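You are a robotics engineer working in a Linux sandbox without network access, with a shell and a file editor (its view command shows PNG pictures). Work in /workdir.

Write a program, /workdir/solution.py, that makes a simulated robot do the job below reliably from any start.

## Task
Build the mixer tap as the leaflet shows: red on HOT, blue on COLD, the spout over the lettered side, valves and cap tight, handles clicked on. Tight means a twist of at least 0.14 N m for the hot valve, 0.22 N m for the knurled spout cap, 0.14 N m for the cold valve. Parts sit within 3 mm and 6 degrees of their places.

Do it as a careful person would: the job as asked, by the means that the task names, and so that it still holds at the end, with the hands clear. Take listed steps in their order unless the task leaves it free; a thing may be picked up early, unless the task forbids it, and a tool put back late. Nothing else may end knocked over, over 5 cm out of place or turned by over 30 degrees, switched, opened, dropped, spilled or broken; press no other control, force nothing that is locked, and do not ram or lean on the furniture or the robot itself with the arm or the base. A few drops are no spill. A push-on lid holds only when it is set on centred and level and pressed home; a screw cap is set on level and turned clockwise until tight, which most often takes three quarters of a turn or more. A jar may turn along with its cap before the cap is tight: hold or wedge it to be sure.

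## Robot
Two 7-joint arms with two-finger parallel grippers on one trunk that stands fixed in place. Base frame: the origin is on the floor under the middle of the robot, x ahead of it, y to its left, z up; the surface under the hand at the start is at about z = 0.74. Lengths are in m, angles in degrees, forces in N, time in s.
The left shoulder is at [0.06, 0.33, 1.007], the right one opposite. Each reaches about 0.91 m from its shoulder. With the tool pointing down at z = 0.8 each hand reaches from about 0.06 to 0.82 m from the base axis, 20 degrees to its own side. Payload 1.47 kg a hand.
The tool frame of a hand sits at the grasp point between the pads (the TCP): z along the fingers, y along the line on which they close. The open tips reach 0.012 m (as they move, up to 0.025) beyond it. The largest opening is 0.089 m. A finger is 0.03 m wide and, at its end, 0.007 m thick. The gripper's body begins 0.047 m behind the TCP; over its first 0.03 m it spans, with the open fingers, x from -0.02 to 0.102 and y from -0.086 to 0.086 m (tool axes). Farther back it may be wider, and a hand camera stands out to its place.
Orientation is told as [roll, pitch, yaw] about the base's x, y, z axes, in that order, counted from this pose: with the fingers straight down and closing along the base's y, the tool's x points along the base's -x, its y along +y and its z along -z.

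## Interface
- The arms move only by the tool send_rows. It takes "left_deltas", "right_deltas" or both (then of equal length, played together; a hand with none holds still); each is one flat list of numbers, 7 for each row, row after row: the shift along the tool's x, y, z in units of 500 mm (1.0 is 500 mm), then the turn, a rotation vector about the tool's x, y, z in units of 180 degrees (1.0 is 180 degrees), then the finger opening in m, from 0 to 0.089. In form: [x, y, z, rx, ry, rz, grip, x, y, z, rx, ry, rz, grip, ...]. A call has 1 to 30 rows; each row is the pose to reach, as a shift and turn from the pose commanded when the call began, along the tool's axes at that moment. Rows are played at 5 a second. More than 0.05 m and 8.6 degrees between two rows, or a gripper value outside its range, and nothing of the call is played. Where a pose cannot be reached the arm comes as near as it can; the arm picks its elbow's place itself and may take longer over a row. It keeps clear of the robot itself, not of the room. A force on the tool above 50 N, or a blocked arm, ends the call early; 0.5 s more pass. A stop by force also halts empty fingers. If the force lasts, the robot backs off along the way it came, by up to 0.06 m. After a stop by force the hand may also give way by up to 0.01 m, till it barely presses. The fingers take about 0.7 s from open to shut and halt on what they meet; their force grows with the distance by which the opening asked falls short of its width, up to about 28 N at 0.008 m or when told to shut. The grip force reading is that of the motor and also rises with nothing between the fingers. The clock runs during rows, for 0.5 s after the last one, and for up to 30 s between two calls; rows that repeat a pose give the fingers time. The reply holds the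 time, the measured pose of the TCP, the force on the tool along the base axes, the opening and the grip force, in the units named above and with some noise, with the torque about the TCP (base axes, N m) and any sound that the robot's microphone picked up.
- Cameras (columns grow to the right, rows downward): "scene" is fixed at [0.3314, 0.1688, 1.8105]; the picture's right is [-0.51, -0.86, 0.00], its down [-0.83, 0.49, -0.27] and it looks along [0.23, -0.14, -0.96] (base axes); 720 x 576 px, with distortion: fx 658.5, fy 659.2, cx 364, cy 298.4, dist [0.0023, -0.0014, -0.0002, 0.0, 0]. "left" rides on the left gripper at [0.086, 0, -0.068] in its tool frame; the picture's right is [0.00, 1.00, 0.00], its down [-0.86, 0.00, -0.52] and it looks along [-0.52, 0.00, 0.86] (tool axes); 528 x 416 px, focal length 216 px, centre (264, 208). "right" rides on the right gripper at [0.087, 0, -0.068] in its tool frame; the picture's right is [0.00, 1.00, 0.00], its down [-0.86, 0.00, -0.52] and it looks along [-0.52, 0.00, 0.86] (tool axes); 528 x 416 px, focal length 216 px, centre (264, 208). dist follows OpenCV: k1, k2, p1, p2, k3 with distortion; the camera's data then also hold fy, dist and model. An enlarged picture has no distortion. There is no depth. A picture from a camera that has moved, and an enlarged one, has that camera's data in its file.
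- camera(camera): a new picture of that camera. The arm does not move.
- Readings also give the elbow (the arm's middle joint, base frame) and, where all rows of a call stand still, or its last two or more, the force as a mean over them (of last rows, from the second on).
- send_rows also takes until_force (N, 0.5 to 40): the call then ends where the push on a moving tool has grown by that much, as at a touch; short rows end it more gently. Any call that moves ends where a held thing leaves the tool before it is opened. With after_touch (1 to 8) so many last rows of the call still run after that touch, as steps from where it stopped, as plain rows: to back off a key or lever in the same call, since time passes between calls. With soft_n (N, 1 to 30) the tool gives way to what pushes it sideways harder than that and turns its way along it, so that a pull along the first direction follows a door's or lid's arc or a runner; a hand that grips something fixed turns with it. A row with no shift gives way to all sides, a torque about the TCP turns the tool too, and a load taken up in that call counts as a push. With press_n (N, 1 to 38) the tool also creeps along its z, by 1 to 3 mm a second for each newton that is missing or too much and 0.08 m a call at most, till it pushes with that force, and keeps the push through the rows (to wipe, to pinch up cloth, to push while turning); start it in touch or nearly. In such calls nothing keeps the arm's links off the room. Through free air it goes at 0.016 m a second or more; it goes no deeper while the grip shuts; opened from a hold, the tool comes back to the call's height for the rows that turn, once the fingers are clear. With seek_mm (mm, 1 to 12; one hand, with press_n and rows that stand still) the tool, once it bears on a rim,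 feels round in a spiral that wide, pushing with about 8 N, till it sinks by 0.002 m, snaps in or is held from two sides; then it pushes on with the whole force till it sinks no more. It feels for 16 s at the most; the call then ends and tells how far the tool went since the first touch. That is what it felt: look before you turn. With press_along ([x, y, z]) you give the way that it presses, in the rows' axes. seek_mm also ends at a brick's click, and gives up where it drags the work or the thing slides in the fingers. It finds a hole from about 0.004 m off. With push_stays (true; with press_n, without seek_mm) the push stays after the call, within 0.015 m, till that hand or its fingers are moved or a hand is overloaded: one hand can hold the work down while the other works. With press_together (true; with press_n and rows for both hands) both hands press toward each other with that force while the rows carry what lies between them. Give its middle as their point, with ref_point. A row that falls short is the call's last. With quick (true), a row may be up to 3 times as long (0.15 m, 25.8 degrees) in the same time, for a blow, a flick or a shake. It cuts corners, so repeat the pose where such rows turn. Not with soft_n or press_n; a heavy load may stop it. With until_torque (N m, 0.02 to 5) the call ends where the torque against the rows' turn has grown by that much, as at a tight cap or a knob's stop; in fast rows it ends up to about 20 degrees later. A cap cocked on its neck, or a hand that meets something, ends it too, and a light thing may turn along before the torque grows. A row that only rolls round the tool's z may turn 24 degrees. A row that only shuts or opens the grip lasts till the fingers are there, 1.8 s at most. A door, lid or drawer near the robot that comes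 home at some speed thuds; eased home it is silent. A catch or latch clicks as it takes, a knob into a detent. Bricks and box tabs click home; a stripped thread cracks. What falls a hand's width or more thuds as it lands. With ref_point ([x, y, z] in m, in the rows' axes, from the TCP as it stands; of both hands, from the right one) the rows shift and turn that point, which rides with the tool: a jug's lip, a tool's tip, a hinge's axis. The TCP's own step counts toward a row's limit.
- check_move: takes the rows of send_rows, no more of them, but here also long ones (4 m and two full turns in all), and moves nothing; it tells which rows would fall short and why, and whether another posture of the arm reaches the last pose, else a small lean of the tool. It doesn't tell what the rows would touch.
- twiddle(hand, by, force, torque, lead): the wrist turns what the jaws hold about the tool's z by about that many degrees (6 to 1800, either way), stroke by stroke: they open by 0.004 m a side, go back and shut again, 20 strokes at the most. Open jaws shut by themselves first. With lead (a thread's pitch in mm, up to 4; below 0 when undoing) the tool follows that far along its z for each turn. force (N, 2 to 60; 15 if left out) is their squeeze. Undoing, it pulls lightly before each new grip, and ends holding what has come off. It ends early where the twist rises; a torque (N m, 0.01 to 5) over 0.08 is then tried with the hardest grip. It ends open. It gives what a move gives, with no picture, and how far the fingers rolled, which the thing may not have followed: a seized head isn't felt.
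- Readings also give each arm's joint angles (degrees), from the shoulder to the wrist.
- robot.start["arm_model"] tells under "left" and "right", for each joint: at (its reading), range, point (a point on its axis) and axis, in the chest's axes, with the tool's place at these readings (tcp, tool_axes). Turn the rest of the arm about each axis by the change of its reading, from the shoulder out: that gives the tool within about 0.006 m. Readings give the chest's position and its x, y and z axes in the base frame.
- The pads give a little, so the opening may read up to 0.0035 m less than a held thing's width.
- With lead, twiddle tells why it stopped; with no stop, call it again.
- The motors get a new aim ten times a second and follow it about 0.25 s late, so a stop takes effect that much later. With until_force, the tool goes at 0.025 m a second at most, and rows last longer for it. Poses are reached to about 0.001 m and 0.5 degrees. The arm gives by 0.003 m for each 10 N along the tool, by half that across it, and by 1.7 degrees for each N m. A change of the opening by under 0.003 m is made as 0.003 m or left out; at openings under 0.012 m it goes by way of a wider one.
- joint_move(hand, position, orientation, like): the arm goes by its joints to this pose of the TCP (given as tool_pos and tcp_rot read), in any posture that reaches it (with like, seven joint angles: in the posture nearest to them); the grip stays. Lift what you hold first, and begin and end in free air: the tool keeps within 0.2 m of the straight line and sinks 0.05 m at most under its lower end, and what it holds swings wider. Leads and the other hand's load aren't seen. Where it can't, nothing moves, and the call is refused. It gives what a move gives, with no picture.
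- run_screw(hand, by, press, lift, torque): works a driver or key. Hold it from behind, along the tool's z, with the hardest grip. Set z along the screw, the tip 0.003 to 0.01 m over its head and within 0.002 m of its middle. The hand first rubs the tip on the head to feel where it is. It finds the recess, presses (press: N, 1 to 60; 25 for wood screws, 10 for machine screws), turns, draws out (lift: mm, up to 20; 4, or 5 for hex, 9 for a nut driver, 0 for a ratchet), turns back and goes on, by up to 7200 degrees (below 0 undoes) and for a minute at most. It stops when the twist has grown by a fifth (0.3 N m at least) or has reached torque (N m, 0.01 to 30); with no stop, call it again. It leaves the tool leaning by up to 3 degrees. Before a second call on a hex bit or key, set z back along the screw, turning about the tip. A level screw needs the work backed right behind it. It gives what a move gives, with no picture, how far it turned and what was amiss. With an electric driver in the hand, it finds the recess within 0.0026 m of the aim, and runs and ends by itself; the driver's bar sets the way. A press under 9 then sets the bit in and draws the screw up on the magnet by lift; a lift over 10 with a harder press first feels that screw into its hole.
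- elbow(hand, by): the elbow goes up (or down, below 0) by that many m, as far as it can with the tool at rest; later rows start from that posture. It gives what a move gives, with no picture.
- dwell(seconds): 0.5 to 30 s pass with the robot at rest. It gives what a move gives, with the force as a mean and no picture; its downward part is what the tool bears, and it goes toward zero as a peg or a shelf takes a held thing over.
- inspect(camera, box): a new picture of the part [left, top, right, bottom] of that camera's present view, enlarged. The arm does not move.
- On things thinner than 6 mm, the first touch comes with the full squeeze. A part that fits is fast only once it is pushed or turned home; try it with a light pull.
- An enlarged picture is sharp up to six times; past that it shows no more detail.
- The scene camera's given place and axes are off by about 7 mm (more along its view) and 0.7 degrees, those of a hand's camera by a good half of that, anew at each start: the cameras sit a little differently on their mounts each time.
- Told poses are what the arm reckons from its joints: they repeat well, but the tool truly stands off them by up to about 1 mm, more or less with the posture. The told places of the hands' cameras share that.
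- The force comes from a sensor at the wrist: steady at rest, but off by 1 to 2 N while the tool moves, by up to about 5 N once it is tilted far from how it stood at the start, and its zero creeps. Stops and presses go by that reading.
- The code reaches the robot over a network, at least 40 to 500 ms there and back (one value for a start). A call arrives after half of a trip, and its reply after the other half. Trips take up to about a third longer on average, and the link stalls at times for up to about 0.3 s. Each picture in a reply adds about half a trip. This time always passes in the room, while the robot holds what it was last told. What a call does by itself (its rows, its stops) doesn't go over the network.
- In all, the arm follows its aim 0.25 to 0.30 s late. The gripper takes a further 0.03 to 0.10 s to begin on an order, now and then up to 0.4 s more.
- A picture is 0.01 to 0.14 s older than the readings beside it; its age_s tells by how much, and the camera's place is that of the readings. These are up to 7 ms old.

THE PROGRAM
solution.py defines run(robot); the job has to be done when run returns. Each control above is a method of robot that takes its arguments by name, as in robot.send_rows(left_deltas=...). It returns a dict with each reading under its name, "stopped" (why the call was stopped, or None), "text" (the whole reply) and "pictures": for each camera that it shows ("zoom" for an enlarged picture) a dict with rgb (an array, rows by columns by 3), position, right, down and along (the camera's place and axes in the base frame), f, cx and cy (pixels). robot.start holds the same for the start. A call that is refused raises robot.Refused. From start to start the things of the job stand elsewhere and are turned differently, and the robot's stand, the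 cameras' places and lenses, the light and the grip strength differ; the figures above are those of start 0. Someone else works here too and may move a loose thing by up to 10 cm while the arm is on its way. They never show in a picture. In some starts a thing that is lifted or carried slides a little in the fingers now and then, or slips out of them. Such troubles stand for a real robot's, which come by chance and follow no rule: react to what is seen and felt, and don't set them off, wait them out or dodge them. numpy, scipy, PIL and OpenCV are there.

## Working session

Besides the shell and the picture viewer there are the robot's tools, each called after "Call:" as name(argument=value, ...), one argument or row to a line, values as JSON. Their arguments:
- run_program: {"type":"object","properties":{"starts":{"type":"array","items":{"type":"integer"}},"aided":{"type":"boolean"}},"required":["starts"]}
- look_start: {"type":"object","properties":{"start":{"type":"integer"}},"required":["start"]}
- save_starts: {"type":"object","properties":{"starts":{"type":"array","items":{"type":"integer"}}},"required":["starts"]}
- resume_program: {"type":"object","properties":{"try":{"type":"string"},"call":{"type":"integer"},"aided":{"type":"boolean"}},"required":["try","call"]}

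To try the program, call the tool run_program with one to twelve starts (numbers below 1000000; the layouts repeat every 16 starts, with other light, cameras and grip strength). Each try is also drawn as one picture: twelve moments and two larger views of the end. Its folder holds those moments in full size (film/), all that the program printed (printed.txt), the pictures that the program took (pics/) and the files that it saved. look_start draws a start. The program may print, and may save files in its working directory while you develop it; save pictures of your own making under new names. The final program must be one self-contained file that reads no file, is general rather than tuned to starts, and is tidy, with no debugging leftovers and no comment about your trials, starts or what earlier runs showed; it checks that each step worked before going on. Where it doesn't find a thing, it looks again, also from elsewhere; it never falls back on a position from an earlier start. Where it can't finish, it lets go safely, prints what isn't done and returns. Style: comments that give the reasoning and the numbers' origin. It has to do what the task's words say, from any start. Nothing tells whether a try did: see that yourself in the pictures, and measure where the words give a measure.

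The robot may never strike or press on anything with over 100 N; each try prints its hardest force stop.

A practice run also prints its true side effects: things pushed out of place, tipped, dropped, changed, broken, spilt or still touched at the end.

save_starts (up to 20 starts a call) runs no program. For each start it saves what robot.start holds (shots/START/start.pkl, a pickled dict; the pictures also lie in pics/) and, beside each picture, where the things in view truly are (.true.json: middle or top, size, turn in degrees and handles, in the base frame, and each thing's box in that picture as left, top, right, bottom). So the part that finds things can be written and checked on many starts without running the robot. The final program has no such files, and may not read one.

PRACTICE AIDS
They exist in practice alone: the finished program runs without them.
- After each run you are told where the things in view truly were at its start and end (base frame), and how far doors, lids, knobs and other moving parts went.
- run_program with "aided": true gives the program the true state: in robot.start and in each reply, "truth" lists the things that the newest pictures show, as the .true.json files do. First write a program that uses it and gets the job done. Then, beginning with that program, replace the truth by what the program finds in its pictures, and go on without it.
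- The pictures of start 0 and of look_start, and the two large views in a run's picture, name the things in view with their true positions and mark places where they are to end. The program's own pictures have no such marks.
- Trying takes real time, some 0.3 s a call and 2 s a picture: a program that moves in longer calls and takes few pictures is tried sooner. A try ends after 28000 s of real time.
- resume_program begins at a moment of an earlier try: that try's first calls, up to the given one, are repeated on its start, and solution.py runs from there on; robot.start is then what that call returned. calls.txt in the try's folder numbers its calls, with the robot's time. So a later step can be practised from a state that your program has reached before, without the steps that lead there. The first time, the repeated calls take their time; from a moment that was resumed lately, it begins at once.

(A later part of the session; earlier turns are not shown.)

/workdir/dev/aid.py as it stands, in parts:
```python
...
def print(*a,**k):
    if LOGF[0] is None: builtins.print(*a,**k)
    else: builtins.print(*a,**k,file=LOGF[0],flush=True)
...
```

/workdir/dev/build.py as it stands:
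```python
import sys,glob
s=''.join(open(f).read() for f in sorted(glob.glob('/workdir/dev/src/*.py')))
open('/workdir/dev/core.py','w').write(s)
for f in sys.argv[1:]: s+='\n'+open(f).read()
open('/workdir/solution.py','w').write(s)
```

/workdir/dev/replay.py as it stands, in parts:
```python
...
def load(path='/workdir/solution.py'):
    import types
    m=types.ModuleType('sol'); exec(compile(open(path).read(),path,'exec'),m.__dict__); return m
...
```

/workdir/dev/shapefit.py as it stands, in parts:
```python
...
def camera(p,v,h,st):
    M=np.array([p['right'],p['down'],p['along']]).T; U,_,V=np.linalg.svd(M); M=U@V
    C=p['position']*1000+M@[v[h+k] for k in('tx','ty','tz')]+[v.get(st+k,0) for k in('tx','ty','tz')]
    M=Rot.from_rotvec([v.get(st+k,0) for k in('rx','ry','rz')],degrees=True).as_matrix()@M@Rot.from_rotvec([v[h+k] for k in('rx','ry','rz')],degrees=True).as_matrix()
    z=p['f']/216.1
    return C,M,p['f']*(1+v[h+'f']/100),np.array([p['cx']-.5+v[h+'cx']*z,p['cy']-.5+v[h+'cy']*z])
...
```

Call:
run_program(
  starts=[112,113,114,115,116,117,118,119],
)

```text
start 112: the program ran to its end; ended at 1285 s after 583 calls; force stops 1, the hardest at 66 N; side effects: none; picture: runs/023_start112/film.png
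truly, at the start (base frame, m): marble tap deck middle [0.596, 0.082, 0.794], turned -5.0 degrees; chrome base ring middle [0.534, 0.325, 0.75], turned -96.0 degrees; chrome shroud middle [0.551, 0.494, 0.762], turned -96.0 degrees; chrome base ring middle [0.534, -0.129, 0.75], turned -82.0 degrees; chrome shroud middle [0.557, -0.298, 0.762], turned -82.0 degrees; white glide ring middle [0.638, 0.405, 0.748], turned -96.0 degrees; swan neck spout middle [0.673, -0.257, 0.779], turned 8.0 degrees; hot valve middle [0.498, 0.479, 0.757], turned -96.0 degrees; hot cross handle middle [0.629, 0.316, 0.758], turned -96.0 degrees; cold valve middle [0.511, -0.2, 0.757], turned 156.0 degrees; cold cross handle middle [0.629, -0.117, 0.758], turned -82.0 degrees; knurled spout cap middle [0.646, 0.49, 0.755], turned -96.0 degrees; second tap tray middle [0.621, -0.209, 0.753], turned -82.0 degrees
truly, at the end (base frame, m): marble tap deck middle [0.596, 0.082, 0.794], turned -5.0 degrees; chrome base ring middle [0.51, 0.103, 0.779], turned -116.0 degrees; chrome shroud middle [0.51, 0.103, 0.803], turned -146.0 degrees; chrome base ring middle [0.685, 0.088, 0.779], turned -60.0 degrees; chrome shroud middle [0.684, 0.088, 0.803], turned -28.0 degrees; white glide ring middle [0.598, 0.096, 0.785], turned -133.0 degrees; swan neck spout middle [0.592, 0.041, 0.825], turned -6.0 degrees; hot valve middle [0.509, 0.103, 0.81], turned -178.0 degrees; hot cross handle middle [0.509, 0.103, 0.838], turned -95.0 degrees; cold valve middle [0.685, 0.088, 0.81], turned -12.0 degrees; cold cross handle middle [0.685, 0.088, 0.838], turned -5.0 degrees; knurled spout cap middle [0.597, 0.095, 0.846], turned -131.0 degrees; first tap tray middle [0.618, 0.407, 0.747], turned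 -96.0 degrees; second tap tray middle [0.621, -0.209, 0.753], turned -82.0 degrees
spout on the post: the right arm stopped in row 2 (right hand): the force on the tool passed its limit at 66 N (the readings are from after the stop); the commanded pose is now the measured one.
cap on the post: the left arm stopped in row 5 (left hand): the held thing left the tool; the commanded pose is now the measured one.
The tap is built.

start 113: the program ran to its end; ended at 964 s after 485 calls; force stops 0; side effects: none; picture: runs/023_start113/film.png
truly, at the start (base frame, m): marble tap deck middle [0.634, 0.201, 0.794], turned -83.0 degrees; chrome base ring middle [0.58, 0.422, 0.75], turned -90.0 degrees; chrome shroud middle [0.488, 0.598, 0.758], turned 157.0 degrees; chrome base ring middle [0.58, -0.022, 0.75], turned -90.0 degrees; chrome shroud middle [0.58, -0.192, 0.762], turned -90.0 degrees; white glide ring middle [0.675, 0.512, 0.748], turned -90.0 degrees; swan neck spout middle [0.7, -0.167, 0.779], turned 0.0 degrees; hot valve middle [0.581, 0.556, 0.757], turned 124.0 degrees; hot cross handle middle [0.675, 0.422, 0.758], turned -90.0 degrees; cold valve middle [0.384, -0.054, 0.753], turned -31.0 degrees; cold cross handle middle [0.675, -0.022, 0.758], turned -90.0 degrees; knurled spout cap middle [0.675, 0.597, 0.755], turned -90.0 degrees; second tap tray middle [0.655, -0.112, 0.753], turned -90.0 degrees; first tap tray middle [0.655, 0.512, 0.747], turned -90.0 degrees
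truly, at the end (base frame, m): marble tap deck middle [0.634, 0.201, 0.794], turned -83.0 degrees; chrome base ring middle [0.637, 0.29, 0.779], turned -98.0 degrees; chrome shroud middle [0.638, 0.29, 0.803], turned 121.0 degrees; chrome base ring middle [0.659, 0.115, 0.779], turned -82.0 degrees; chrome shroud middle [0.659, 0.115, 0.803], turned -52.0 degrees; white glide ring middle [0.648, 0.202, 0.785], turned -98.0 degrees; swan neck spout middle [0.594, 0.197, 0.825], turned -84.0 degrees; hot valve middle [0.637, 0.29, 0.81], turned 177.0 degrees; hot cross handle middle [0.637, 0.29, 0.838], turned -83.0 degrees; cold valve middle [0.659, 0.115, 0.81], turned -34.0 degrees; cold cross handle middle [0.659, 0.115, 0.838], turned -83.0 degrees; knurled spout cap middle [0.648, 0.202, 0.846], turned -138.0 degrees; first tap tray middle [0.655, 0.513, 0.747], turned -90.0 degrees
red valve on HOT: the left arm stopped in row 3 (left hand): the held thing left the tool; the commanded pose is now the measured one.
The tap is built.

start 114: the program ran to its end; ended at 1006 s after 484 calls; force stops 0; side effects: none; picture: runs/023_start114/film.png
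truly, at the start (base frame, m): marble tap deck middle [0.615, 0.229, 0.794], turned -15.0 degrees; chrome base ring middle [0.577, 0.415, 0.75], turned -85.0 degrees; chrome shroud middle [0.544, 0.573, 0.762], turned -95.0 degrees; chrome base ring middle [0.568, -0.014, 0.75], turned -96.0 degrees; chrome shroud middle [0.551, -0.184, 0.762], turned -96.0 degrees; white glide ring middle [0.664, 0.513, 0.748], turned -85.0 degrees; swan neck spout middle [0.673, -0.17, 0.779], turned -6.0 degrees; hot valve middle [0.542, 0.497, 0.757], turned 22.0 degrees; hot cross handle middle [0.672, 0.423, 0.758], turned -85.0 degrees; cold valve middle [0.539, -0.079, 0.758], turned -62.0 degrees; cold cross handle middle [0.662, -0.024, 0.758], turned -96.0 degrees; knurled spout cap middle [0.657, 0.598, 0.755], turned -85.0 degrees; second tap tray middle [0.634, -0.111, 0.753], turned -96.0 degrees
truly, at the end (base frame, m): marble tap deck middle [0.615, 0.229, 0.794], turned -15.0 degrees; chrome base ring middle [0.534, 0.266, 0.779], turned -114.0 degrees; chrome shroud middle [0.534, 0.266, 0.803], turned -123.0 degrees; chrome base ring middle [0.704, 0.219, 0.779], turned -65.0 degrees; chrome shroud middle [0.703, 0.219, 0.803], turned -65.0 degrees; white glide ring middle [0.619, 0.243, 0.785], turned -131.0 degrees; swan neck spout middle [0.604, 0.19, 0.825], turned -16.0 degrees; hot valve middle [0.534, 0.265, 0.81], turned -23.0 degrees; hot cross handle middle [0.534, 0.265, 0.838], turned -105.0 degrees; cold valve middle [0.704, 0.219, 0.81], turned 5.0 degrees; cold cross handle middle [0.704, 0.219, 0.838], turned -105.0 degrees; knurled spout cap middle [0.619, 0.242, 0.846], turned -125.0 degrees; first tap tray middle [0.645, 0.511, 0.747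], turned -85.0 degrees
blue valve on COLD: the fingers missed the valve.
The tap is built.

start 115: the program ran to its end; ended at 1151 s after 577 calls; force stops 0; side effects: none; picture: runs/023_start115/film.png
truly, at the start (base frame, m): marble tap deck middle [0.633, 0.215, 0.794], turned 177.0 degrees; chrome base ring middle [0.53, 0.372, 0.75], turned -90.0 degrees; chrome shroud middle [0.507, 0.575, 0.762], turned -72.0 degrees; chrome base ring middle [0.511, -0.071, 0.75], turned -92.0 degrees; chrome shroud middle [0.506, -0.241, 0.762], turned -92.0 degrees; white glide ring middle [0.625, 0.462, 0.748], turned -90.0 degrees; swan neck spout middle [0.627, -0.22, 0.779], turned -2.0 degrees; hot valve middle [0.411, 0.419, 0.753], turned -33.0 degrees; hot cross handle middle [0.625, 0.372, 0.758], turned -90.0 degrees; cold valve middle [0.434, -0.12, 0.756], turned 74.0 degrees; cold cross handle middle [0.606, -0.074, 0.758], turned -92.0 degrees; knurled spout cap middle [0.625, 0.547, 0.755], turned -90.0 degrees; second tap tray middle [0.583, -0.164, 0.753], turned -92.0 degrees; first tap tray middle [0.605, 0.462, 0.747], turned -90.0 degrees
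truly, at the end (base frame, m): marble tap deck middle [0.633, 0.215, 0.794], turned 177.0 degrees; chrome base ring middle [0.72, 0.197, 0.779], turned -109.0 degrees; chrome shroud middle [0.72, 0.197, 0.803], turned -107.0 degrees; chrome base ring middle [0.545, 0.205, 0.779], turned -84.0 degrees; chrome shroud middle [0.545, 0.205, 0.803], turned -50.0 degrees; white glide ring middle [0.632, 0.201, 0.785], turned -134.0 degrees; swan neck spout middle [0.636, 0.255, 0.825], turned 175.0 degrees; hot valve middle [0.72, 0.196, 0.81], turned -29.0 degrees; hot cross handle middle [0.72, 0.196, 0.838], turned -93.0 degrees; cold valve middle [0.544, 0.205, 0.81], turned -101.0 degrees; cold cross handle middle [0.544, 0.205, 0.838], turned -93.0 degrees; knurled spout cap middle [0.632, 0.201, 0.846], turned -133.0 degrees; first tap tray middle [0.605, 0.462, 0.747], turned -90.0 degrees; second tap tray middle [0.584, -0.164, 0.753], turned -92.0 degrees
base ring on COLD: the left arm stopped in row 9 (left hand): the held thing left the tool; the commanded pose is now the measured one.
shroud on HOT: the left arm stopped in row 5 (left hand): the held thing left the tool; the commanded pose is now the measured one.
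The tap is built.

start 116: the program ran to its end; ended at 1254 s after 615 calls; force stops 0; side effects: none; picture: runs/023_start116/film.png
truly, at the start (base frame, m): marble tap deck middle [0.688, 0.168, 0.794], turned 151.0 degrees; chrome base ring middle [0.63, 0.422, 0.75], turned -90.0 degrees; chrome shroud middle [0.601, 0.579, 0.762], turned -102.0 degrees; chrome base ring middle [0.63, -0.022, 0.75], turned -90.0 degrees; chrome shroud middle [0.63, -0.192, 0.762], turned -90.0 degrees; white glide ring middle [0.725, 0.512, 0.748], turned -90.0 degrees; swan neck spout middle [0.75, -0.167, 0.779], turned 0.0 degrees; hot valve middle [0.443, 0.436, 0.753], turned 84.0 degrees; hot cross handle middle [0.725, 0.422, 0.758], turned -90.0 degrees; cold valve middle [0.628, -0.137, 0.757], turned 97.0 degrees; cold cross handle middle [0.725, -0.022, 0.758], turned -90.0 degrees; knurled spout cap middle [0.725, 0.597, 0.755], turned -90.0 degrees; second tap tray middle [0.705, -0.112, 0.753], turned -90.0 degrees
truly, at the end (base frame, m): marble tap deck middle [0.651, 0.181, 0.794], turned 147.0 degrees; chrome base ring middle [0.717, 0.121, 0.779], turned -123.0 degrees; chrome shroud middle [0.716, 0.121, 0.803], turned 105.0 degrees; chrome base ring middle [0.57, 0.217, 0.779], turned -78.0 degrees; chrome shroud middle [0.57, 0.217, 0.803], turned -49.0 degrees; white glide ring middle [0.643, 0.169, 0.785], turned -125.0 degrees; swan neck spout middle [0.674, 0.214, 0.825], turned 147.0 degrees; hot valve middle [0.717, 0.121, 0.81], turned -28.0 degrees; hot cross handle middle [0.717, 0.121, 0.838], turned -123.0 degrees; cold valve middle [0.569, 0.217, 0.81], turned -101.0 degrees; cold cross handle middle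 [0.569, 0.217, 0.838], turned -123.0 degrees; knurled spout cap middle [0.643, 0.169, 0.846], turned 164.0 degrees; first tap tray middle [0.705, 0.512, 0.747], turned -90.0 degrees
spout on the post: something is under the spout.
spout on the post: something is under the spout.
The tap is built.

start 117: the program ran to its end; ended at 885 s after 445 calls; force stops 0; side effects: none; picture: runs/023_start117/film.png
truly, at the start (base frame, m): marble tap deck middle [0.624, 0.162, 0.794], turned -178.0 degrees; chrome base ring middle [0.58, 0.322, 0.75], turned -90.0 degrees; chrome shroud middle [0.485, 0.367, 0.758], turned -160.0 degrees; chrome base ring middle [0.565, -0.118, 0.75], turned -98.0 degrees; chrome shroud middle [0.54, -0.287, 0.762], turned -98.0 degrees; white glide ring middle [0.675, 0.412, 0.748], turned -90.0 degrees; swan neck spout middle [0.663, -0.279, 0.779], turned -8.0 degrees; hot valve middle [0.475, 0.45, 0.753], turned -31.0 degrees; hot cross handle middle [0.675, 0.322, 0.758], turned -90.0 degrees; cold valve middle [0.521, -0.186, 0.757], turned -68.0 degrees; cold cross handle middle [0.659, -0.132, 0.758], turned -98.0 degrees; knurled spout cap middle [0.675, 0.497, 0.755], turned -90.0 degrees; second tap tray middle [0.626, -0.219, 0.753], turned -98.0 degrees; first tap tray middle [0.655, 0.412, 0.747], turned -90.0 degrees
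truly, at the end (base frame, m): marble tap deck middle [0.624, 0.162, 0.794], turned -178.0 degrees; chrome base ring middle [0.713, 0.152, 0.779], turned -102.0 degrees; chrome shroud middle [0.713, 0.151, 0.803], turned 173.0 degrees; chrome base ring middle [0.536, 0.143, 0.779], turned -81.0 degrees; chrome shroud middle [0.536, 0.144, 0.803], turned -35.0 degrees; white glide ring middle [0.625, 0.147, 0.785], turned -134.0 degrees; swan neck spout middle [0.623, 0.202, 0.825], turned -179.0 degrees; hot valve middle [0.713, 0.151, 0.81], turned -38.0 degrees; hot cross handle middle [0.713, 0.151, 0.838], turned -88.0 degrees; cold valve middle [0.537, 0.144, 0.81], turned -22.0 degrees; cold cross handle middle [0.537, 0.144, 0.838], turned -88.0 degrees; knurled spout cap middle [0.625, 0.148, 0.846], turned -128.0 degrees; first tap tray middle [0.655, 0.412, 0.747], turned -90.0 degrees; second tap tray middle [0.626, -0.219, 0.753], turned -98.0 degrees
The tap is built.

start 118: the program ran to its end; ended at 905 s after 448 calls; force stops 0; side effects: none; picture: runs/023_start118/film.png
truly, at the start (base frame, m): marble tap deck middle [0.692, 0.2, 0.794], turned -107.0 degrees; chrome base ring middle [0.557, 0.433, 0.75], turned -95.0 degrees; chrome shroud middle [0.573, 0.602, 0.762], turned -95.0 degrees; chrome base ring middle [0.58, -0.022, 0.75], turned -90.0 degrees; chrome shroud middle [0.58, -0.192, 0.762], turned -90.0 degrees; white glide ring middle [0.66, 0.514, 0.748], turned -95.0 degrees; swan neck spout middle [0.7, -0.167, 0.779], turned 0.0 degrees; hot valve middle [0.486, 0.478, 0.756], turned 70.0 degrees; hot cross handle middle [0.652, 0.425, 0.758], turned -95.0 degrees; cold valve middle [0.451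, -0.034, 0.753], turned 149.0 degrees; cold cross handle middle [0.675, -0.022, 0.758], turned -90.0 degrees; knurled spout cap middle [0.668, 0.599, 0.755], turned -95.0 degrees; first tap tray middle [0.64, 0.516, 0.747], turned -95.0 degrees
truly, at the end (base frame, m): marble tap deck middle [0.692, 0.2, 0.794], turned -107.0 degrees; chrome base ring middle [0.731, 0.28, 0.779], turned -112.0 degrees; chrome shroud middle [0.731, 0.28, 0.803], turned -127.0 degrees; chrome base ring middle [0.679, 0.112, 0.779], turned -92.0 degrees; chrome shroud middle [0.68, 0.112, 0.803], turned -50.0 degrees; white glide ring middle [0.705, 0.196, 0.785], turned -115.0 degrees; swan neck spout middle [0.653, 0.213, 0.825], turned -109.0 degrees; hot valve middle [0.731, 0.28, 0.81], turned -12.0 degrees; hot cross handle middle [0.731, 0.28, 0.838], turned -107.0 degrees; cold valve middle [0.679, 0.112, 0.81], turned 64.0 degrees; cold cross handle middle [0.679, 0.112, 0.838], turned -107.0 degrees; knurled spout cap middle [0.705, 0.196, 0.846], turned -138.0 degrees; first tap tray middle [0.64, 0.516, 0.747], turned -95.0 degrees
The tap is built.

start 119: the program ran to its end; ended at 1006 s after 508 calls; force stops 0; side effects: none; picture: runs/023_start119/film.png
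truly, at the start (base frame, m): marble tap deck middle [0.597, 0.205, 0.794], turned 53.0 degrees; chrome base ring middle [0.58, 0.422, 0.75], turned -90.0 degrees; chrome shroud middle [0.39, 0.437, 0.758], turned -34.0 degrees; chrome base ring middle [0.58, -0.022, 0.75], turned -90.0 degrees; chrome shroud middle [0.58, -0.192, 0.762], turned -90.0 degrees; white glide ring middle [0.675, 0.512, 0.748], turned -90.0 degrees; swan neck spout middle [0.7, -0.167, 0.779], turned 0.0 degrees; hot valve middle [0.38, 0.552, 0.753], turned -67.0 degrees; hot cross handle middle [0.675, 0.422, 0.758], turned -90.0 degrees; cold valve middle [0.452, -0.048, 0.753], turned -19.0 degrees; cold cross handle middle [0.675, -0.022, 0.758], turned -90.0 degrees; knurled spout cap middle [0.675, 0.597, 0.755], turned -90.0 degrees; second tap tray middle [0.655, -0.112, 0.753], turned -90.0 degrees
truly, at the end (base frame, m): marble tap deck middle [0.597, 0.205, 0.794], turned 53.0 degrees; chrome base ring middle [0.533, 0.144, 0.779], turned -137.0 degrees; chrome shroud middle [0.533, 0.144, 0.803], turned -71.0 degrees; chrome base ring middle [0.64, 0.283, 0.779], turned -48.0 degrees; chrome shroud middle [0.638, 0.283, 0.803], turned -7.0 degrees; white glide ring middle [0.586, 0.214, 0.785], turned -129.0 degrees; swan neck spout middle [0.629, 0.181, 0.825], turned 52.0 degrees; hot valve middle [0.532, 0.144, 0.81], turned 88.0 degrees; hot cross handle middle [0.532, 0.144, 0.838], turned -128.0 degrees; cold valve middle [0.639, 0.284, 0.81], turned -18.0 degrees; cold cross handle middle [0.639, 0.284, 0.838], turned -37.0 degrees; knurled spout cap middle [0.586, 0.214, 0.846], turned -137.0 degrees; first tap tray middle [0.655, 0.512, 0.747], turned -90.0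 degrees
base ring on HOT: the base ring is not where it was.
The tap is built.
```

```bash
cd /workdir; ls runs/023_start112; grep -n -i "66 N\|limit" runs/023_start112/calls.txt | cut -c1-300; head -5 runs/023_start112/calls.txt | cut -c1-300; cat dev/aid.py dev/aid2.py dev/x4.py dev/x7.py
```

```text
calls.txt
film
film.png
pics
printed.txt
solution.py
1 1.1 s send_rows
2 4.9 s joint_move
3 8.2 s send_rows
4 8.4 s inspect
5 8.9 s inspect
# ---- development helpers (not part of the final program)
import pickle, time, traceback
import builtins, sys
LOGF=[None]; NOTES=[]
def print(*a,**k):
    if LOGF[0] is None: builtins.print(*a,**k)
    else: builtins.print(*a,**k,file=LOGF[0],flush=True)
class Recorder:
    def __init__(s, robot):
        s.r=robot; s.Refused=robot.Refused; s.start=robot.start; s.log=[]; s.last=robot.start
    def __getattr__(s,name):
        def call(**k):
            r=getattr(s.r,name)(**k)
            d=dict(r); d['pictures']={c:{a:b for a,b in p.items() if a!='rgb'} for c,p in r.get('pictures',{}).items()}
            s.log.append((name,k,d))
            if 'left_tool_pos' in r: s.last=r
            return r
        return call
    def dump(s):
        pickle.dump((s.start,s.log),open('log.pkl','wb')); pickle.dump(NOTES,open('notes.pkl','wb'))
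def fmt(P): return 't'+str(np.round(P[:3,3],2).tolist())+' r'+str(np.round(turn_of(P),1).tolist())
def state(arm,tag=''):
    L,h=arm.reply,arm.side
    extra=[l for l in L['text'].split('\n') if not l.startswith(('t:','left_','right_','chest','left joints','right joints','stopped'))]
    print(f"#{len(getattr(arm.robot,'log',[]))} {tag} t={L['t']} p={np.round(arm.pose[:3,3],1).tolist()} r={L[h+'_tcp_rot']} F={L[h+'_wrist_force']} T={L[h+'_torque']} w={arm.width:.1f} gf={L[h+'_grasp_force']} {(L['stopped'] or '')[:60]}",*extra)
def truth_bodies(truth):
    out=[]
    for t in truth:
        if 'yaw' not in t: continue
        n=t['name']; c=np.array(t['centre'])*1000; yaw=t['yaw']; tilt=t['tilt']; foot=t['foot_top_z'][0]*1000
        colour='red' if n.startswith('hot') else 'blue' if n.startswith('cold') else None
        key=[k for k in ('deck','base ring','shroud','glide ring','neck spout','valve','handle','cap','tray','leaflet') if n.endswith(k)]
        if not key: continue
        k=key[0].replace('neck ','')
        if k=='valve' and tilt>20: P=shift(*c)@turn(z=yaw-90)@turn(y=tilt)@turn(z=90)@shift(z=-28)
        elif k=='spout': P=shift(c[0],c[1],foot)@turn(z=yaw-90)@shift(x=-55)
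        elif k=='leaflet':
            P=shift(c[0],c[1],TABLE)@turn(z=wrapped(yaw+90,180))@shift(x=-96)
        else: P=shift(c[0],c[1],foot)@turn(z=yaw)
        out.append(Body(SHAPES[k],P,k,colour))
    return out
go=run
def run(robot):
    robot=Recorder(robot); LOGF[0]=open('log.txt','w')
    try: go(robot)
    except Exception:
        print(traceback.format_exc()); builtins.print(traceback.format_exc().strip().split('\n')[-1])
    finally: robot.dump()
# ---- development: logging
LOG=print
def spy(cls,name,after):
    f=getattr(cls,name)
    def g(*a,**k):
        r=f(*a,**k); after(r,*a,**k); return r
    setattr(cls,name,g)
def ncall(x): return len(getattr(x.robot,'log',[]))
def _send(r,arm,poses,grips=None,**o):
    if len(poses) in (4,5) and arm.grip==0 and length(turn_of(inverse(poses[0])@poses[1]))>.5 and length((poses[0]-poses[1])[:3,3])<.1: state(arm,'wind')
    elif o or r or arm.reply.get('heard') or arm.reply[arm.side+'_wrist_force'][2]>8: state(arm,str(o))
spy(Arm,'send',_send)
spy(Arm,'set_grip',lambda r,arm,w: w==0 and state(arm,f'grip {w:.0f}'))
spy(Handler,'plan',lambda r,s,arm,part,goals,leans,*a,**k: print('plan',arm.side,part.name,part.colour,round(leans[0]),round(r.score,2), (r.hold.width,r.hold.opening,bool(r.hold.makeshift),np.round(yaw_and_lean(part.pose@r.hold.pose)[1]).tolist(),r.goal[:2,3].round().tolist()) if r.arm else ''))
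MERIT=[0]; BEST=[]
_merit=merit
def merit(*a,**k):
    MERIT[0]=_merit(*a,**k); BEST.append(round(float(MERIT[0]),2)); return MERIT[0]
def snapshot(s):
    f=lambda B:[(b.name,b.colour,b.pose.copy()) for b in B]
    return dict(deck=s.deck.pose.copy(),fitted=f(s.fitted.values()),loose=f(s.loose),fixtures=f(s.fixtures),holders=f(s.holders),corr=(s.left.correction,s.right.correction))
def watch(cls,name,which):
    f=getattr(cls,name)
    def g(s,*a,**k):
        b=which(s,*a); p=b.pose.copy(); ok='FAIL'; snap=snapshot(s)
        try:
            r=f(s,*a,**k); ok=''; return r
        finally:
            NOTES.append(dict(snap,what=name,call=ncall(s),name=b.name,colour=b.colour,before=p,after=b.pose.copy(),ok=ok,index=s.loose.index(b) if b in s.loose else -1))
            d=shift(*-b.shape.middle)@inverse(p)@b.pose@shift(*b.shape.middle)
            print(f'   {name} #{ncall(s)}',b.name,fmt(d),round(MERIT[0],2),ok,('=> '+fmt(r)) if not ok and name=='look_on' else '')
    setattr(cls,name,g)
watch(Handler,'sight',lambda s,arm,part:part); watch(Handler,'in_hand',lambda s,arm,part,*a:part)
watch(Builder,'see_deck',lambda s,*a:s.deck); watch(Builder,'look_on',lambda s,step,part,*a:part)
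spy(Bench,'calibrate',lambda r,s,arm: print('calibrated',arm.side,fmt(arm.correction),max(BEST[-4:]),'deck',BEST[-4:],fmt(s.deck.pose)))
spy(Bench,'survey',lambda r,s,*a: (NOTES.append(dict(snapshot(s),what='survey',call=ncall(s))),print(f'survey #{ncall(s)}',' '.join(f'{b.name[:4]}{b.hub.round().astype(int).tolist()}{round(b.tilt) or str()}'.replace(' ','') for b in s.fixtures+s.holders+s.loose))))
_install=Builder.install
def _inst(s,step,*a,**k):
    print(f'==== {step} #{ncall(s)} t={s.left.reply["t"]}'); s.robot.dump(); return _install(s,step,*a,**k)
Builder.install=_inst
_examine=Bench.examine
def _ex(s,part):
    BEST[:]=[]; t=time.process_time(); at=part.middle.round().tolist(); r=_examine(s,part)
    NOTES.append(dict(snapshot(s),what='examine',call=ncall(s),name=part.name,colour=part.colour,after=part.pose.copy(),ok=r,at=at))
    print(f'examine #{ncall(s)}',part.name,at,r,part.middle.round().tolist() if r else '',round(part.tilt),sorted(BEST)[-3:],f'{time.process_time()-t:.0f}s'); return r
Bench.examine=_ex
spy(Builder,'find_on',lambda r,s,step: print('find_on',r))
spy(Handler,'shove',lambda r,s,part: print('shoved to',part.middle.round().tolist()))
_go=go
def go(robot):
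    jobs=[]; init=Builder.__init__
    def keep(s,r): init(s,r); jobs.append(s)
    Builder.__init__=keep
    _go(robot)
    job=jobs[0]; builtins.print(len(job.fitted),'fitted')
# stress: drop some of the later parts once on their way; far decks are drawn further
import random, os
REACH=685
DROP={random.choice(STEPS[4:6]),random.choice(STEPS[6:8]),SPOUT}|({CAP} if random.random()<.6 else set()); CUR=[None]
_travel=Bench.travel
def _trav(s,arm,goal,held=None):
    if held and CUR[0] in DROP and (arm is s.left or random.random()<.4):
        DROP.discard(CUR[0]); s.park(s.right if arm is s.left else s.left)
        rows=arm.through(route(arm,goal,s.others(held),held),40.); k=random.randint(2,max(2,min(len(rows),random.choice((5,8,40)))))
        before=inverse(arm.pose)@held.pose
        arm.send(rows[:k]+rows[k:k+3],[0.]*k+[arm.width+8]*len(rows[k:k+3]))
        held.pose=arm.pose@before
        arm.set_grip(arm.width+4); arm.move(shift(z=30)@arm.pose); arm.set_grip(0)
        print(f'DROP {held.name} at',(rows[min(k,len(rows))-1]@before)[:3,3].round().tolist())
        raise Trouble('forced drop')
    return _travel(s,arm,goal,held)
Bench.travel=_trav
_inst0=Builder.install
def _inst1(s,step,*a,**k):
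    if any(t.fitting==step.fitting and t not in s.fitted for t in STEPS[:STEPS.index(step)]): return True
    CUR[0]=step; ok=_inst0(s,step,*a,**k)
    if not ok: print('FAILED',step)
    return True
Builder.install=_inst1
_rec=Builder.recover
def _rec1(s,step,attempt):
    if attempt>4: s.free_hands(); raise Trouble('capped')
    return _rec(s,step,attempt)
Builder.recover=_rec1
```

```bash
cd /workdir; sed -n 380,440p runs/023_start112/calls.txt | awk '{printf "%s:%s:%s ", $1,$2,$4}'; echo; ls runs/023_start112/pics | grep png | awk -F_ '{printf "%s ", $1}' | cut -c1-1500; echo; ls runs/023_start112/film; cat runs/023_start112/printed.txt; cat runs/023_start112/pics/$(ls runs/023_start112/pics | grep json | head -1)
```

```text
380:800.9:joint_move 381:806.3:send_rows 382:806.6:inspect 383:810.5:send_rows 384:812.1:send_rows 385:813.5:send_rows 386:820.2:send_rows 387:821.3:send_rows 388:822.8:send_rows 389:825.0:send_rows 390:826.7:send_rows 391:830.4:joint_move 392:834.5:send_rows 393:835.7:send_rows 394:836.0:inspect 395:842.2:send_rows 396:843.9:joint_move 397:847.5:send_rows 398:847.9:inspect 399:848.3:inspect 400:848.8:inspect 401:849.2:inspect 402:849.7:inspect 403:855.9:send_rows 404:856.2:inspect 405:856.6:inspect 406:857.1:inspect 407:857.5:inspect 408:858.0:inspect 409:859.5:send_rows 410:862.7:joint_move 411:865.8:send_rows 412:866.1:inspect 413:866.5:inspect 414:867.0:inspect 415:867.4:inspect 416:867.9:inspect 417:874.0:send_rows 418:874.3:inspect 419:874.8:inspect 420:875.2:inspect 421:875.7:inspect 422:876.1:inspect 423:883.1:send_rows 424:883.4:inspect 425:883.9:inspect 426:884.3:inspect 427:884.8:inspect 428:885.2:inspect 429:891.4:send_rows 430:891.7:inspect 431:892.2:inspect 432:892.6:inspect 433:893.1:inspect 434:893.5:inspect 435:930.5:send_rows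 436:932.6:send_rows 437:932.9:inspect 438:936.9:send_rows 439:937.2:inspect 440:941.4:send_rows 
000 000 000 005 006 007 008 009 014 015 016 018 019 024 025 026 027 028 031 032 033 034 035 038 039 040 041 042 045 046 047 048 049 055 056 057 058 061 062 063 064 067 068 069 070 076 077 078 079 082 083 084 085 088 089 090 091 094 100 106 108 114 116 122 125 131 137 142 148 154 159 205 210 216 223 229 234 240 245 288 290 295 301 305 310 318 323 328 331 336 341 360 364 369 377 382 388 411 413 419 424 428 441 445 446 447 448 449 451 452 453 454 455 460 461 462 463 464 466 467 468 469 470 472 473 474 475 476 478 479 480 481 482 486 488 490 492 498 500 506 508 517 521 522 523 524 525 527 528 529 530 531 535 536 537 538 539 541 542 543 544 545 547 548 549 550 551 553 554 555 556 557 560 562 564 566 571 573 578 627 632 635 

00_0s.png
01_46s.png
02_93s.png
03_146s.png
04_209s.png
05_292s.png
06_406s.png
07_565s.png
08_777s.png
09_931s.png
10_1107s.png
11_1285s.png
spout on the post: the right arm stopped in row 2 (right hand): the force on the tool passed its limit at 66 N (the readings are from after the stop); the commanded pose is now the measured one.
cap on the post: the left arm stopped in row 5 (left hand): the held thing left the tool; the commanded pose is now the measured one.
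The tap is built.
{"position": [0.2954, 0.0872, 1.1389], "right": [0.0015, 1.0, -0.0009], "down": [0.8556, -0.0008, 0.5176], "along": [0.5176, -0.0015, -0.8556], "f": 216.1, "cx": 264.0, "cy": 208.0, "age_s": 0.024}
```

View /workdir/runs/023_start112/film.png

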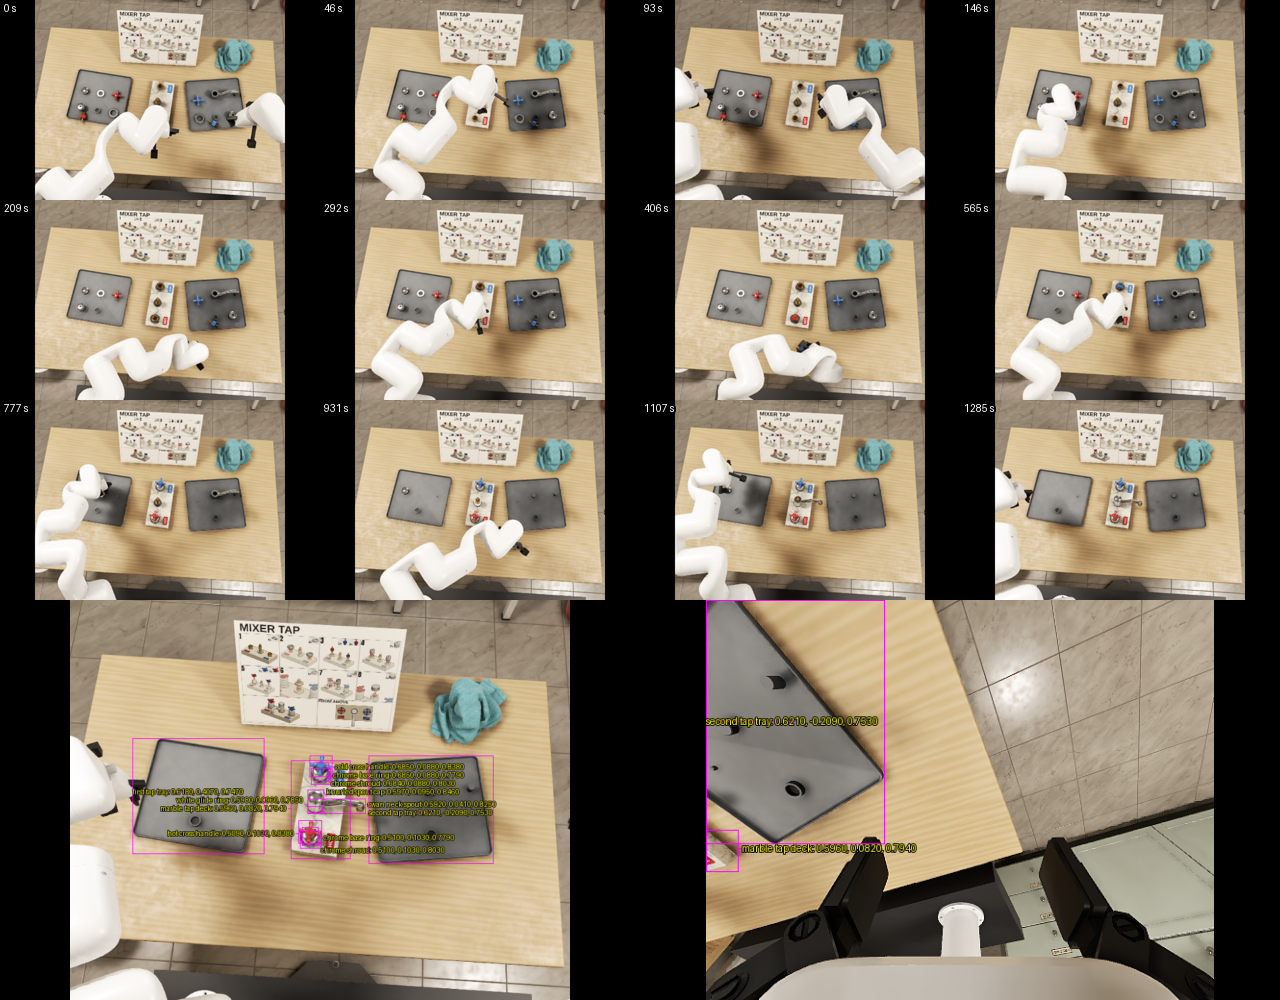

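```bash
cd /workdir; sed -n 362,396p runs/023_start112/calls.txt | awk '{printf "%s:%s:%s ", $1,$2,$4}'; echo; ls runs/023_start112/pics | grep png | grep -E "^(41|42|43|44[0-4])"; for n in 419 424 428 441; do cat runs/023_start112/pics/${n}_*.json | cut -c1-200; echo; done; python3 - <<'E'
import cv2,glob,numpy as np
ims=[cv2.resize(cv2.imread(glob.glob(f'/workdir/runs/023_start112/pics/{n}_*.png')[0]),(528,416)) for n in (424,428,441,445,451,480)]
cv2.imwrite('/workdir/pics/a.png',np.vstack([np.hstack(ims[:3]),np.hstack(ims[3:])]))
E
```

```text
362:763.1:send_rows 363:764.5:send_rows 364:766.0:send_rows 365:767.6:send_rows 366:767.9:inspect 367:772.9:send_rows 368:773.2:inspect 369:776.9:send_rows 370:778.9:send_rows 371:780.3:send_rows 372:784.2:send_rows 373:784.5:inspect 374:790.2:send_rows 375:791.7:send_rows 376:793.1:send_rows 377:794.9:send_rows 378:795.2:inspect 379:798.5:send_rows 380:800.9:joint_move 381:806.3:send_rows 382:806.6:inspect 383:810.5:send_rows 384:812.1:send_rows 385:813.5:send_rows 386:820.2:send_rows 387:821.3:send_rows 388:822.8:send_rows 389:825.0:send_rows 390:826.7:send_rows 391:830.4:joint_move 392:834.5:send_rows 393:835.7:send_rows 394:836.0:inspect 395:842.2:send_rows 396:843.9:joint_move 
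411_zoom.png
413_zoom.png
419_zoom.png
424_zoom.png
428_zoom.png
441_zoom.png
{"position": [0.6844, 0.0845, 0.9564], "right": [-0.1137, -0.9935, -0.0016], "down": [-0.8532, 0.0968, 0.5124], "along": [-0.5089, 0.0596, -0.8587], "f": 555.0, "cx": 239.6, "cy": 125.8, "age_s": 0.05

{"position": [0.6834, 0.0846, 0.9252], "right": [-0.1222, -0.9925, -0.0012], "down": [-0.8531, 0.1043, 0.5111], "along": [-0.5072, 0.0635, -0.8596], "f": 597.5, "cx": 243.3, "cy": 155.5, "age_s": 0.03

{"position": [0.6593, -0.1539, 0.8979], "right": [0.9914, 0.1312, -0.0017], "down": [0.113, -0.8474, 0.5188], "along": [0.0667, -0.5145, -0.8549], "f": 322.4, "cx": 253.6, "cy": 163.3, "age_s": 0.043}

{"position": [0.683, 0.0854, 1.0231], "right": [-0.1032, -0.9947, -0.0007], "down": [-0.8515, 0.088, 0.5169], "along": [-0.5141, 0.054, -0.856], "f": 513.8, "cx": 83.3, "cy": 275.7, "age_s": 0.04}
```

View /workdir/pics/a.png

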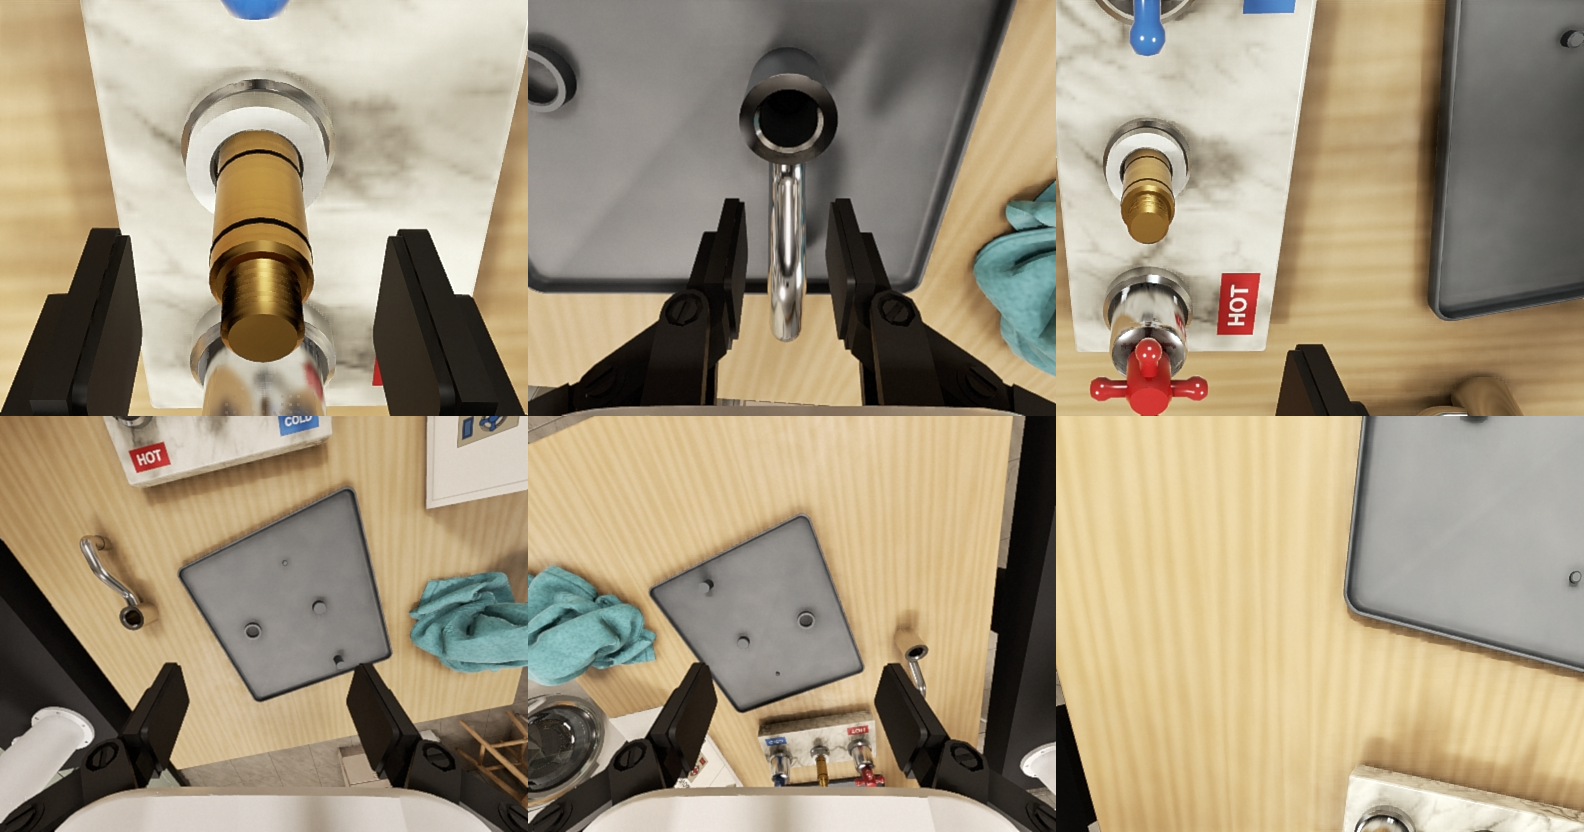

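```bash
cd /workdir; cat > solution.py <<'E'
import numpy as np
def run(robot):
    print(robot.start['text'])
    robot.camera(camera='right'); robot.camera(camera='scene'); robot.inspect(camera='scene', box=[300,250,600,490])
E
grep -n "inspect" runs/023_start116/calls.txt | awk '{printf "%s ", $1}' | sed 's/[0-9]*://g' | cut -c500-1200; echo; python3 - <<'E'
import json,glob
for f in sorted(glob.glob('/workdir/runs/023_start116/pics/*.json')):
    n=int(f.split('/')[-1][:3]); d=json.load(open(f))
    if n>420 and d['position'][2]<.95: print(n,d['position'],d['f'],end='; ')
E
```

```text
 456 461 469 470 471 472 473 475 476 477 478 479 483 484 485 486 487 489 490 491 492 493 496 497 498 499 500 502 503 504 505 506 510 512 514 516 521 528 533 539 541 546 551 556 558 563 605 610 613 

429 [0.7055, 0.1121, 0.9254] 633.2; 433 [0.7492, -0.0988, 0.9279] 318.8; 438 [0.49, 0.1233, 0.8892] 301.7; 503 [0.7506, -0.0955, 0.927] 320.6; 508 [0.4876, 0.1219, 0.8925] 302.7; 565 [0.7487, -0.2516, 0.8561] 216.1; 570 [0.5223, 0.0337, 0.791] 216.1; 578 [0.3467, -0.0176, 0.9046] 334.7; 591 [0.7965, 0.5997, 0.9076] 765.9; 596 [0.408, -0.1589, 0.8671] 630.5; 602 [0.3811, -0.1535, 0.8843] 634.0; 
```

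Call:
resume_program(
  try="023_start112",
  call=386,
)

```text
start 112: the program ran to its end; ended at 822 s after 3 calls; force stops 0; side effects: tap spout is still touched; picture: runs/024_start112/film.png
truly, at the start (base frame, m): marble tap deck middle [0.596, 0.082, 0.794], turned -5.0 degrees; chrome base ring middle [0.534, 0.325, 0.75], turned -96.0 degrees; chrome shroud middle [0.551, 0.494, 0.762], turned -96.0 degrees; chrome base ring middle [0.534, -0.129, 0.75], turned -82.0 degrees; chrome shroud middle [0.557, -0.298, 0.762], turned -82.0 degrees; white glide ring middle [0.638, 0.405, 0.748], turned -96.0 degrees; swan neck spout middle [0.673, -0.257, 0.779], turned 8.0 degrees; hot valve middle [0.498, 0.479, 0.757], turned -96.0 degrees; hot cross handle middle [0.629, 0.316, 0.758], turned -96.0 degrees; cold valve middle [0.511, -0.2, 0.757], turned 156.0 degrees; cold cross handle middle [0.629, -0.117, 0.758], turned -82.0 degrees; knurled spout cap middle [0.646, 0.49, 0.755], turned -96.0 degrees; second tap tray middle [0.621, -0.209, 0.753], turned -82.0 degrees
truly, at the end (base frame, m): marble tap deck middle [0.596, 0.082, 0.794], turned -5.0 degrees; chrome base ring middle [0.51, 0.103, 0.779], turned -116.0 degrees; chrome shroud middle [0.51, 0.103, 0.803], turned -146.0 degrees; chrome base ring middle [0.685, 0.088, 0.779], turned -60.0 degrees; chrome shroud middle [0.684, 0.088, 0.803], turned -28.0 degrees; white glide ring middle [0.597, 0.096, 0.785], turned -131.0 degrees; swan neck spout middle [0.381, -0.071, 0.767], turned -177.0 degrees; hot valve middle [0.509, 0.103, 0.81], turned -178.0 degrees; hot cross handle middle [0.509, 0.103, 0.838], turned -95.0 degrees; cold valve middle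 [0.685, 0.088, 0.81], turned -12.0 degrees; cold cross handle middle [0.685, 0.088, 0.838], turned -5.0 degrees; knurled spout cap middle [0.646, 0.49, 0.755], turned -96.0 degrees; second tap tray middle [0.621, -0.209, 0.753], turned -82.0 degrees; first tap tray middle [0.618, 0.407, 0.747], turned -96.0 degrees
t: 820.2
left_tool_pos: [0.5104, 0.5182, 1.0004]
left_tcp_rot: [-0.1, -0.1, -157.1]
left_wrist_force: [0.0, 0.8, 0.2]
left_torque: [-0.11, 0.02, 0.0]
left_gripper_width: 0.0497
left_grasp_force: 0.1
left_joint angles: [-25.5, 2.6, 2.9, 108.3, -0.2, 69.2, 0.4]
left_elbow: [0.121, 0.356, 1.2968]
right_tool_pos: [0.3775, -0.0877, 0.806]
right_tcp_rot: [-1.6, 10.6, 85.1]
right_wrist_force: [-1.9, -4.9, 37.3]
right_torque: [-0.37, 0.05, -0.04]
right_gripper_width: 0.0
right_grasp_force: 21.6
right_joint angles: [44.7, 7.3, -3.9, 137.0, -11.8, 42.9, 144.6]
right_elbow: [0.126, -0.2701, 1.2909]
right joints allow a turn about the tool's z of: [30.0, -320.0]
chest position: [-0.0006, -0.0001, 1.0071]
chest axes: [[1.0, 0.0, 0.0005], [0.0, 1.0, 0.0], [-0.0005, 0.0, 1.0]]
```

```bash
cd /workdir; python3 dev/build.py; ls runs/024_start112/pics; python3 - <<'E'
import cv2,glob,numpy as np
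fs=sorted(glob.glob('/workdir/runs/024_start112/pics/*.png'))
a=[f for f in fs if 'right' in f][-1]; z=[f for f in fs if 'zoom' in f][-1]
L=[a,z]+[glob.glob(f'/workdir/runs/023_start116/pics/{n}_*.png')[0] for n in (433,438,503,508)]
ims=[cv2.resize(cv2.imread(f),(528,416)) for f in L]
cv2.imwrite('/workdir/pics/a.png',np.vstack([np.hstack(ims[:3]),np.hstack(ims[3:])]))
E
```

```text
435_right.json
435_right.png
436_scene.json
436_scene.png
437_zoom.json
437_zoom.png
```

View /workdir/pics/a.png

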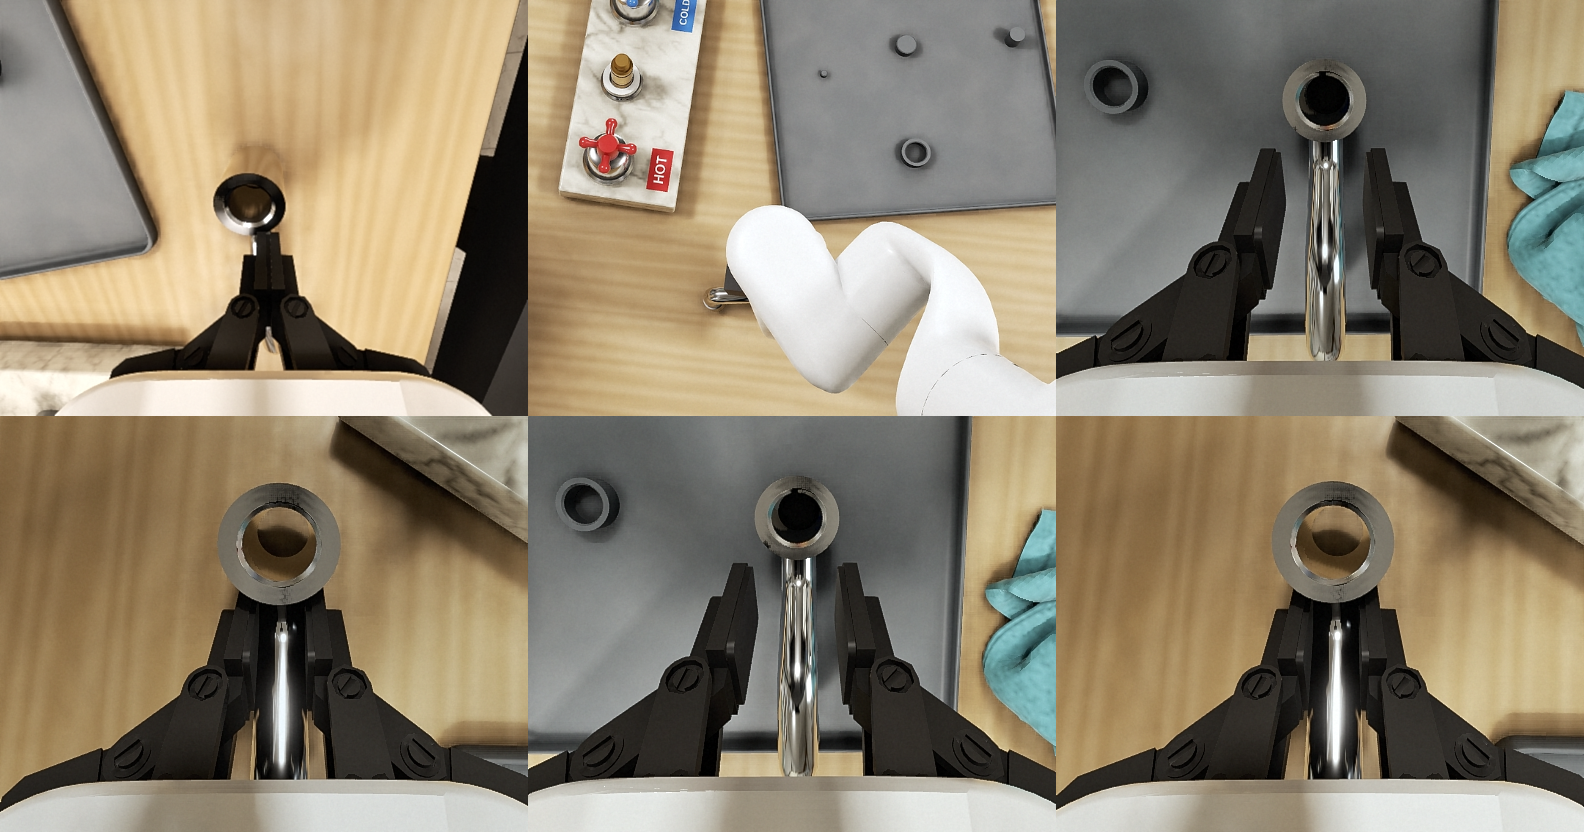

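```bash
cd /workdir; python3 - <<'E'
import glob
pics=sorted(int(f.split('/')[-1][:3]) for f in glob.glob('/workdir/runs/023_start116/pics/*_zoom.png'))
calls=[l.split() for l in open('/workdir/runs/023_start116/calls.txt')]
ins=[int(c[0]) for c in calls if c[3]=='inspect']
m=dict(zip(pics,ins)); print(len(pics),len(ins),[m[p] for p in (433,438,503,508)])
print([(c[0],c[1],c[3][:4]) for c in calls[m[433]-2:m[438]+8]])
E
cat > solution.py <<'E'
import numpy as np
def run(robot):
    print(robot.start['text'])
    robot.camera(camera='right'); robot.camera(camera='scene'); robot.inspect(camera='scene', box=[250,250,550,490])
    r=robot.dwell(seconds=1); print(r['right_wrist_force'],r['right_torque'])
    for k in range(6):
        r=robot.send_rows(right_deltas=[0,0,.004,0,0,0,0]*3); print(r['right_tool_pos'],r['right_tcp_rot'],r['right_wrist_force'],r['right_torque'],r['right_gripper_width'])
E
```

```text
192 192 [390, 395, 456, 461]
[('389', '741.9', 'send'), ('390', '742.0', 'insp'), ('391', '745.5', 'send'), ('392', '746.7', 'send'), ('393', '748.0', 'send'), ('394', '751.0', 'send'), ('395', '751.1', 'insp'), ('396', '752.9', 'send'), ('397', '754.3', 'send'), ('398', '757.0', 'send'), ('399', '759.3', 'send'), ('400', '760.6', 'send'), ('401', '762.6', 'send'), ('402', '764.6', 'send'), ('403', '767.2', 'join')]
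```

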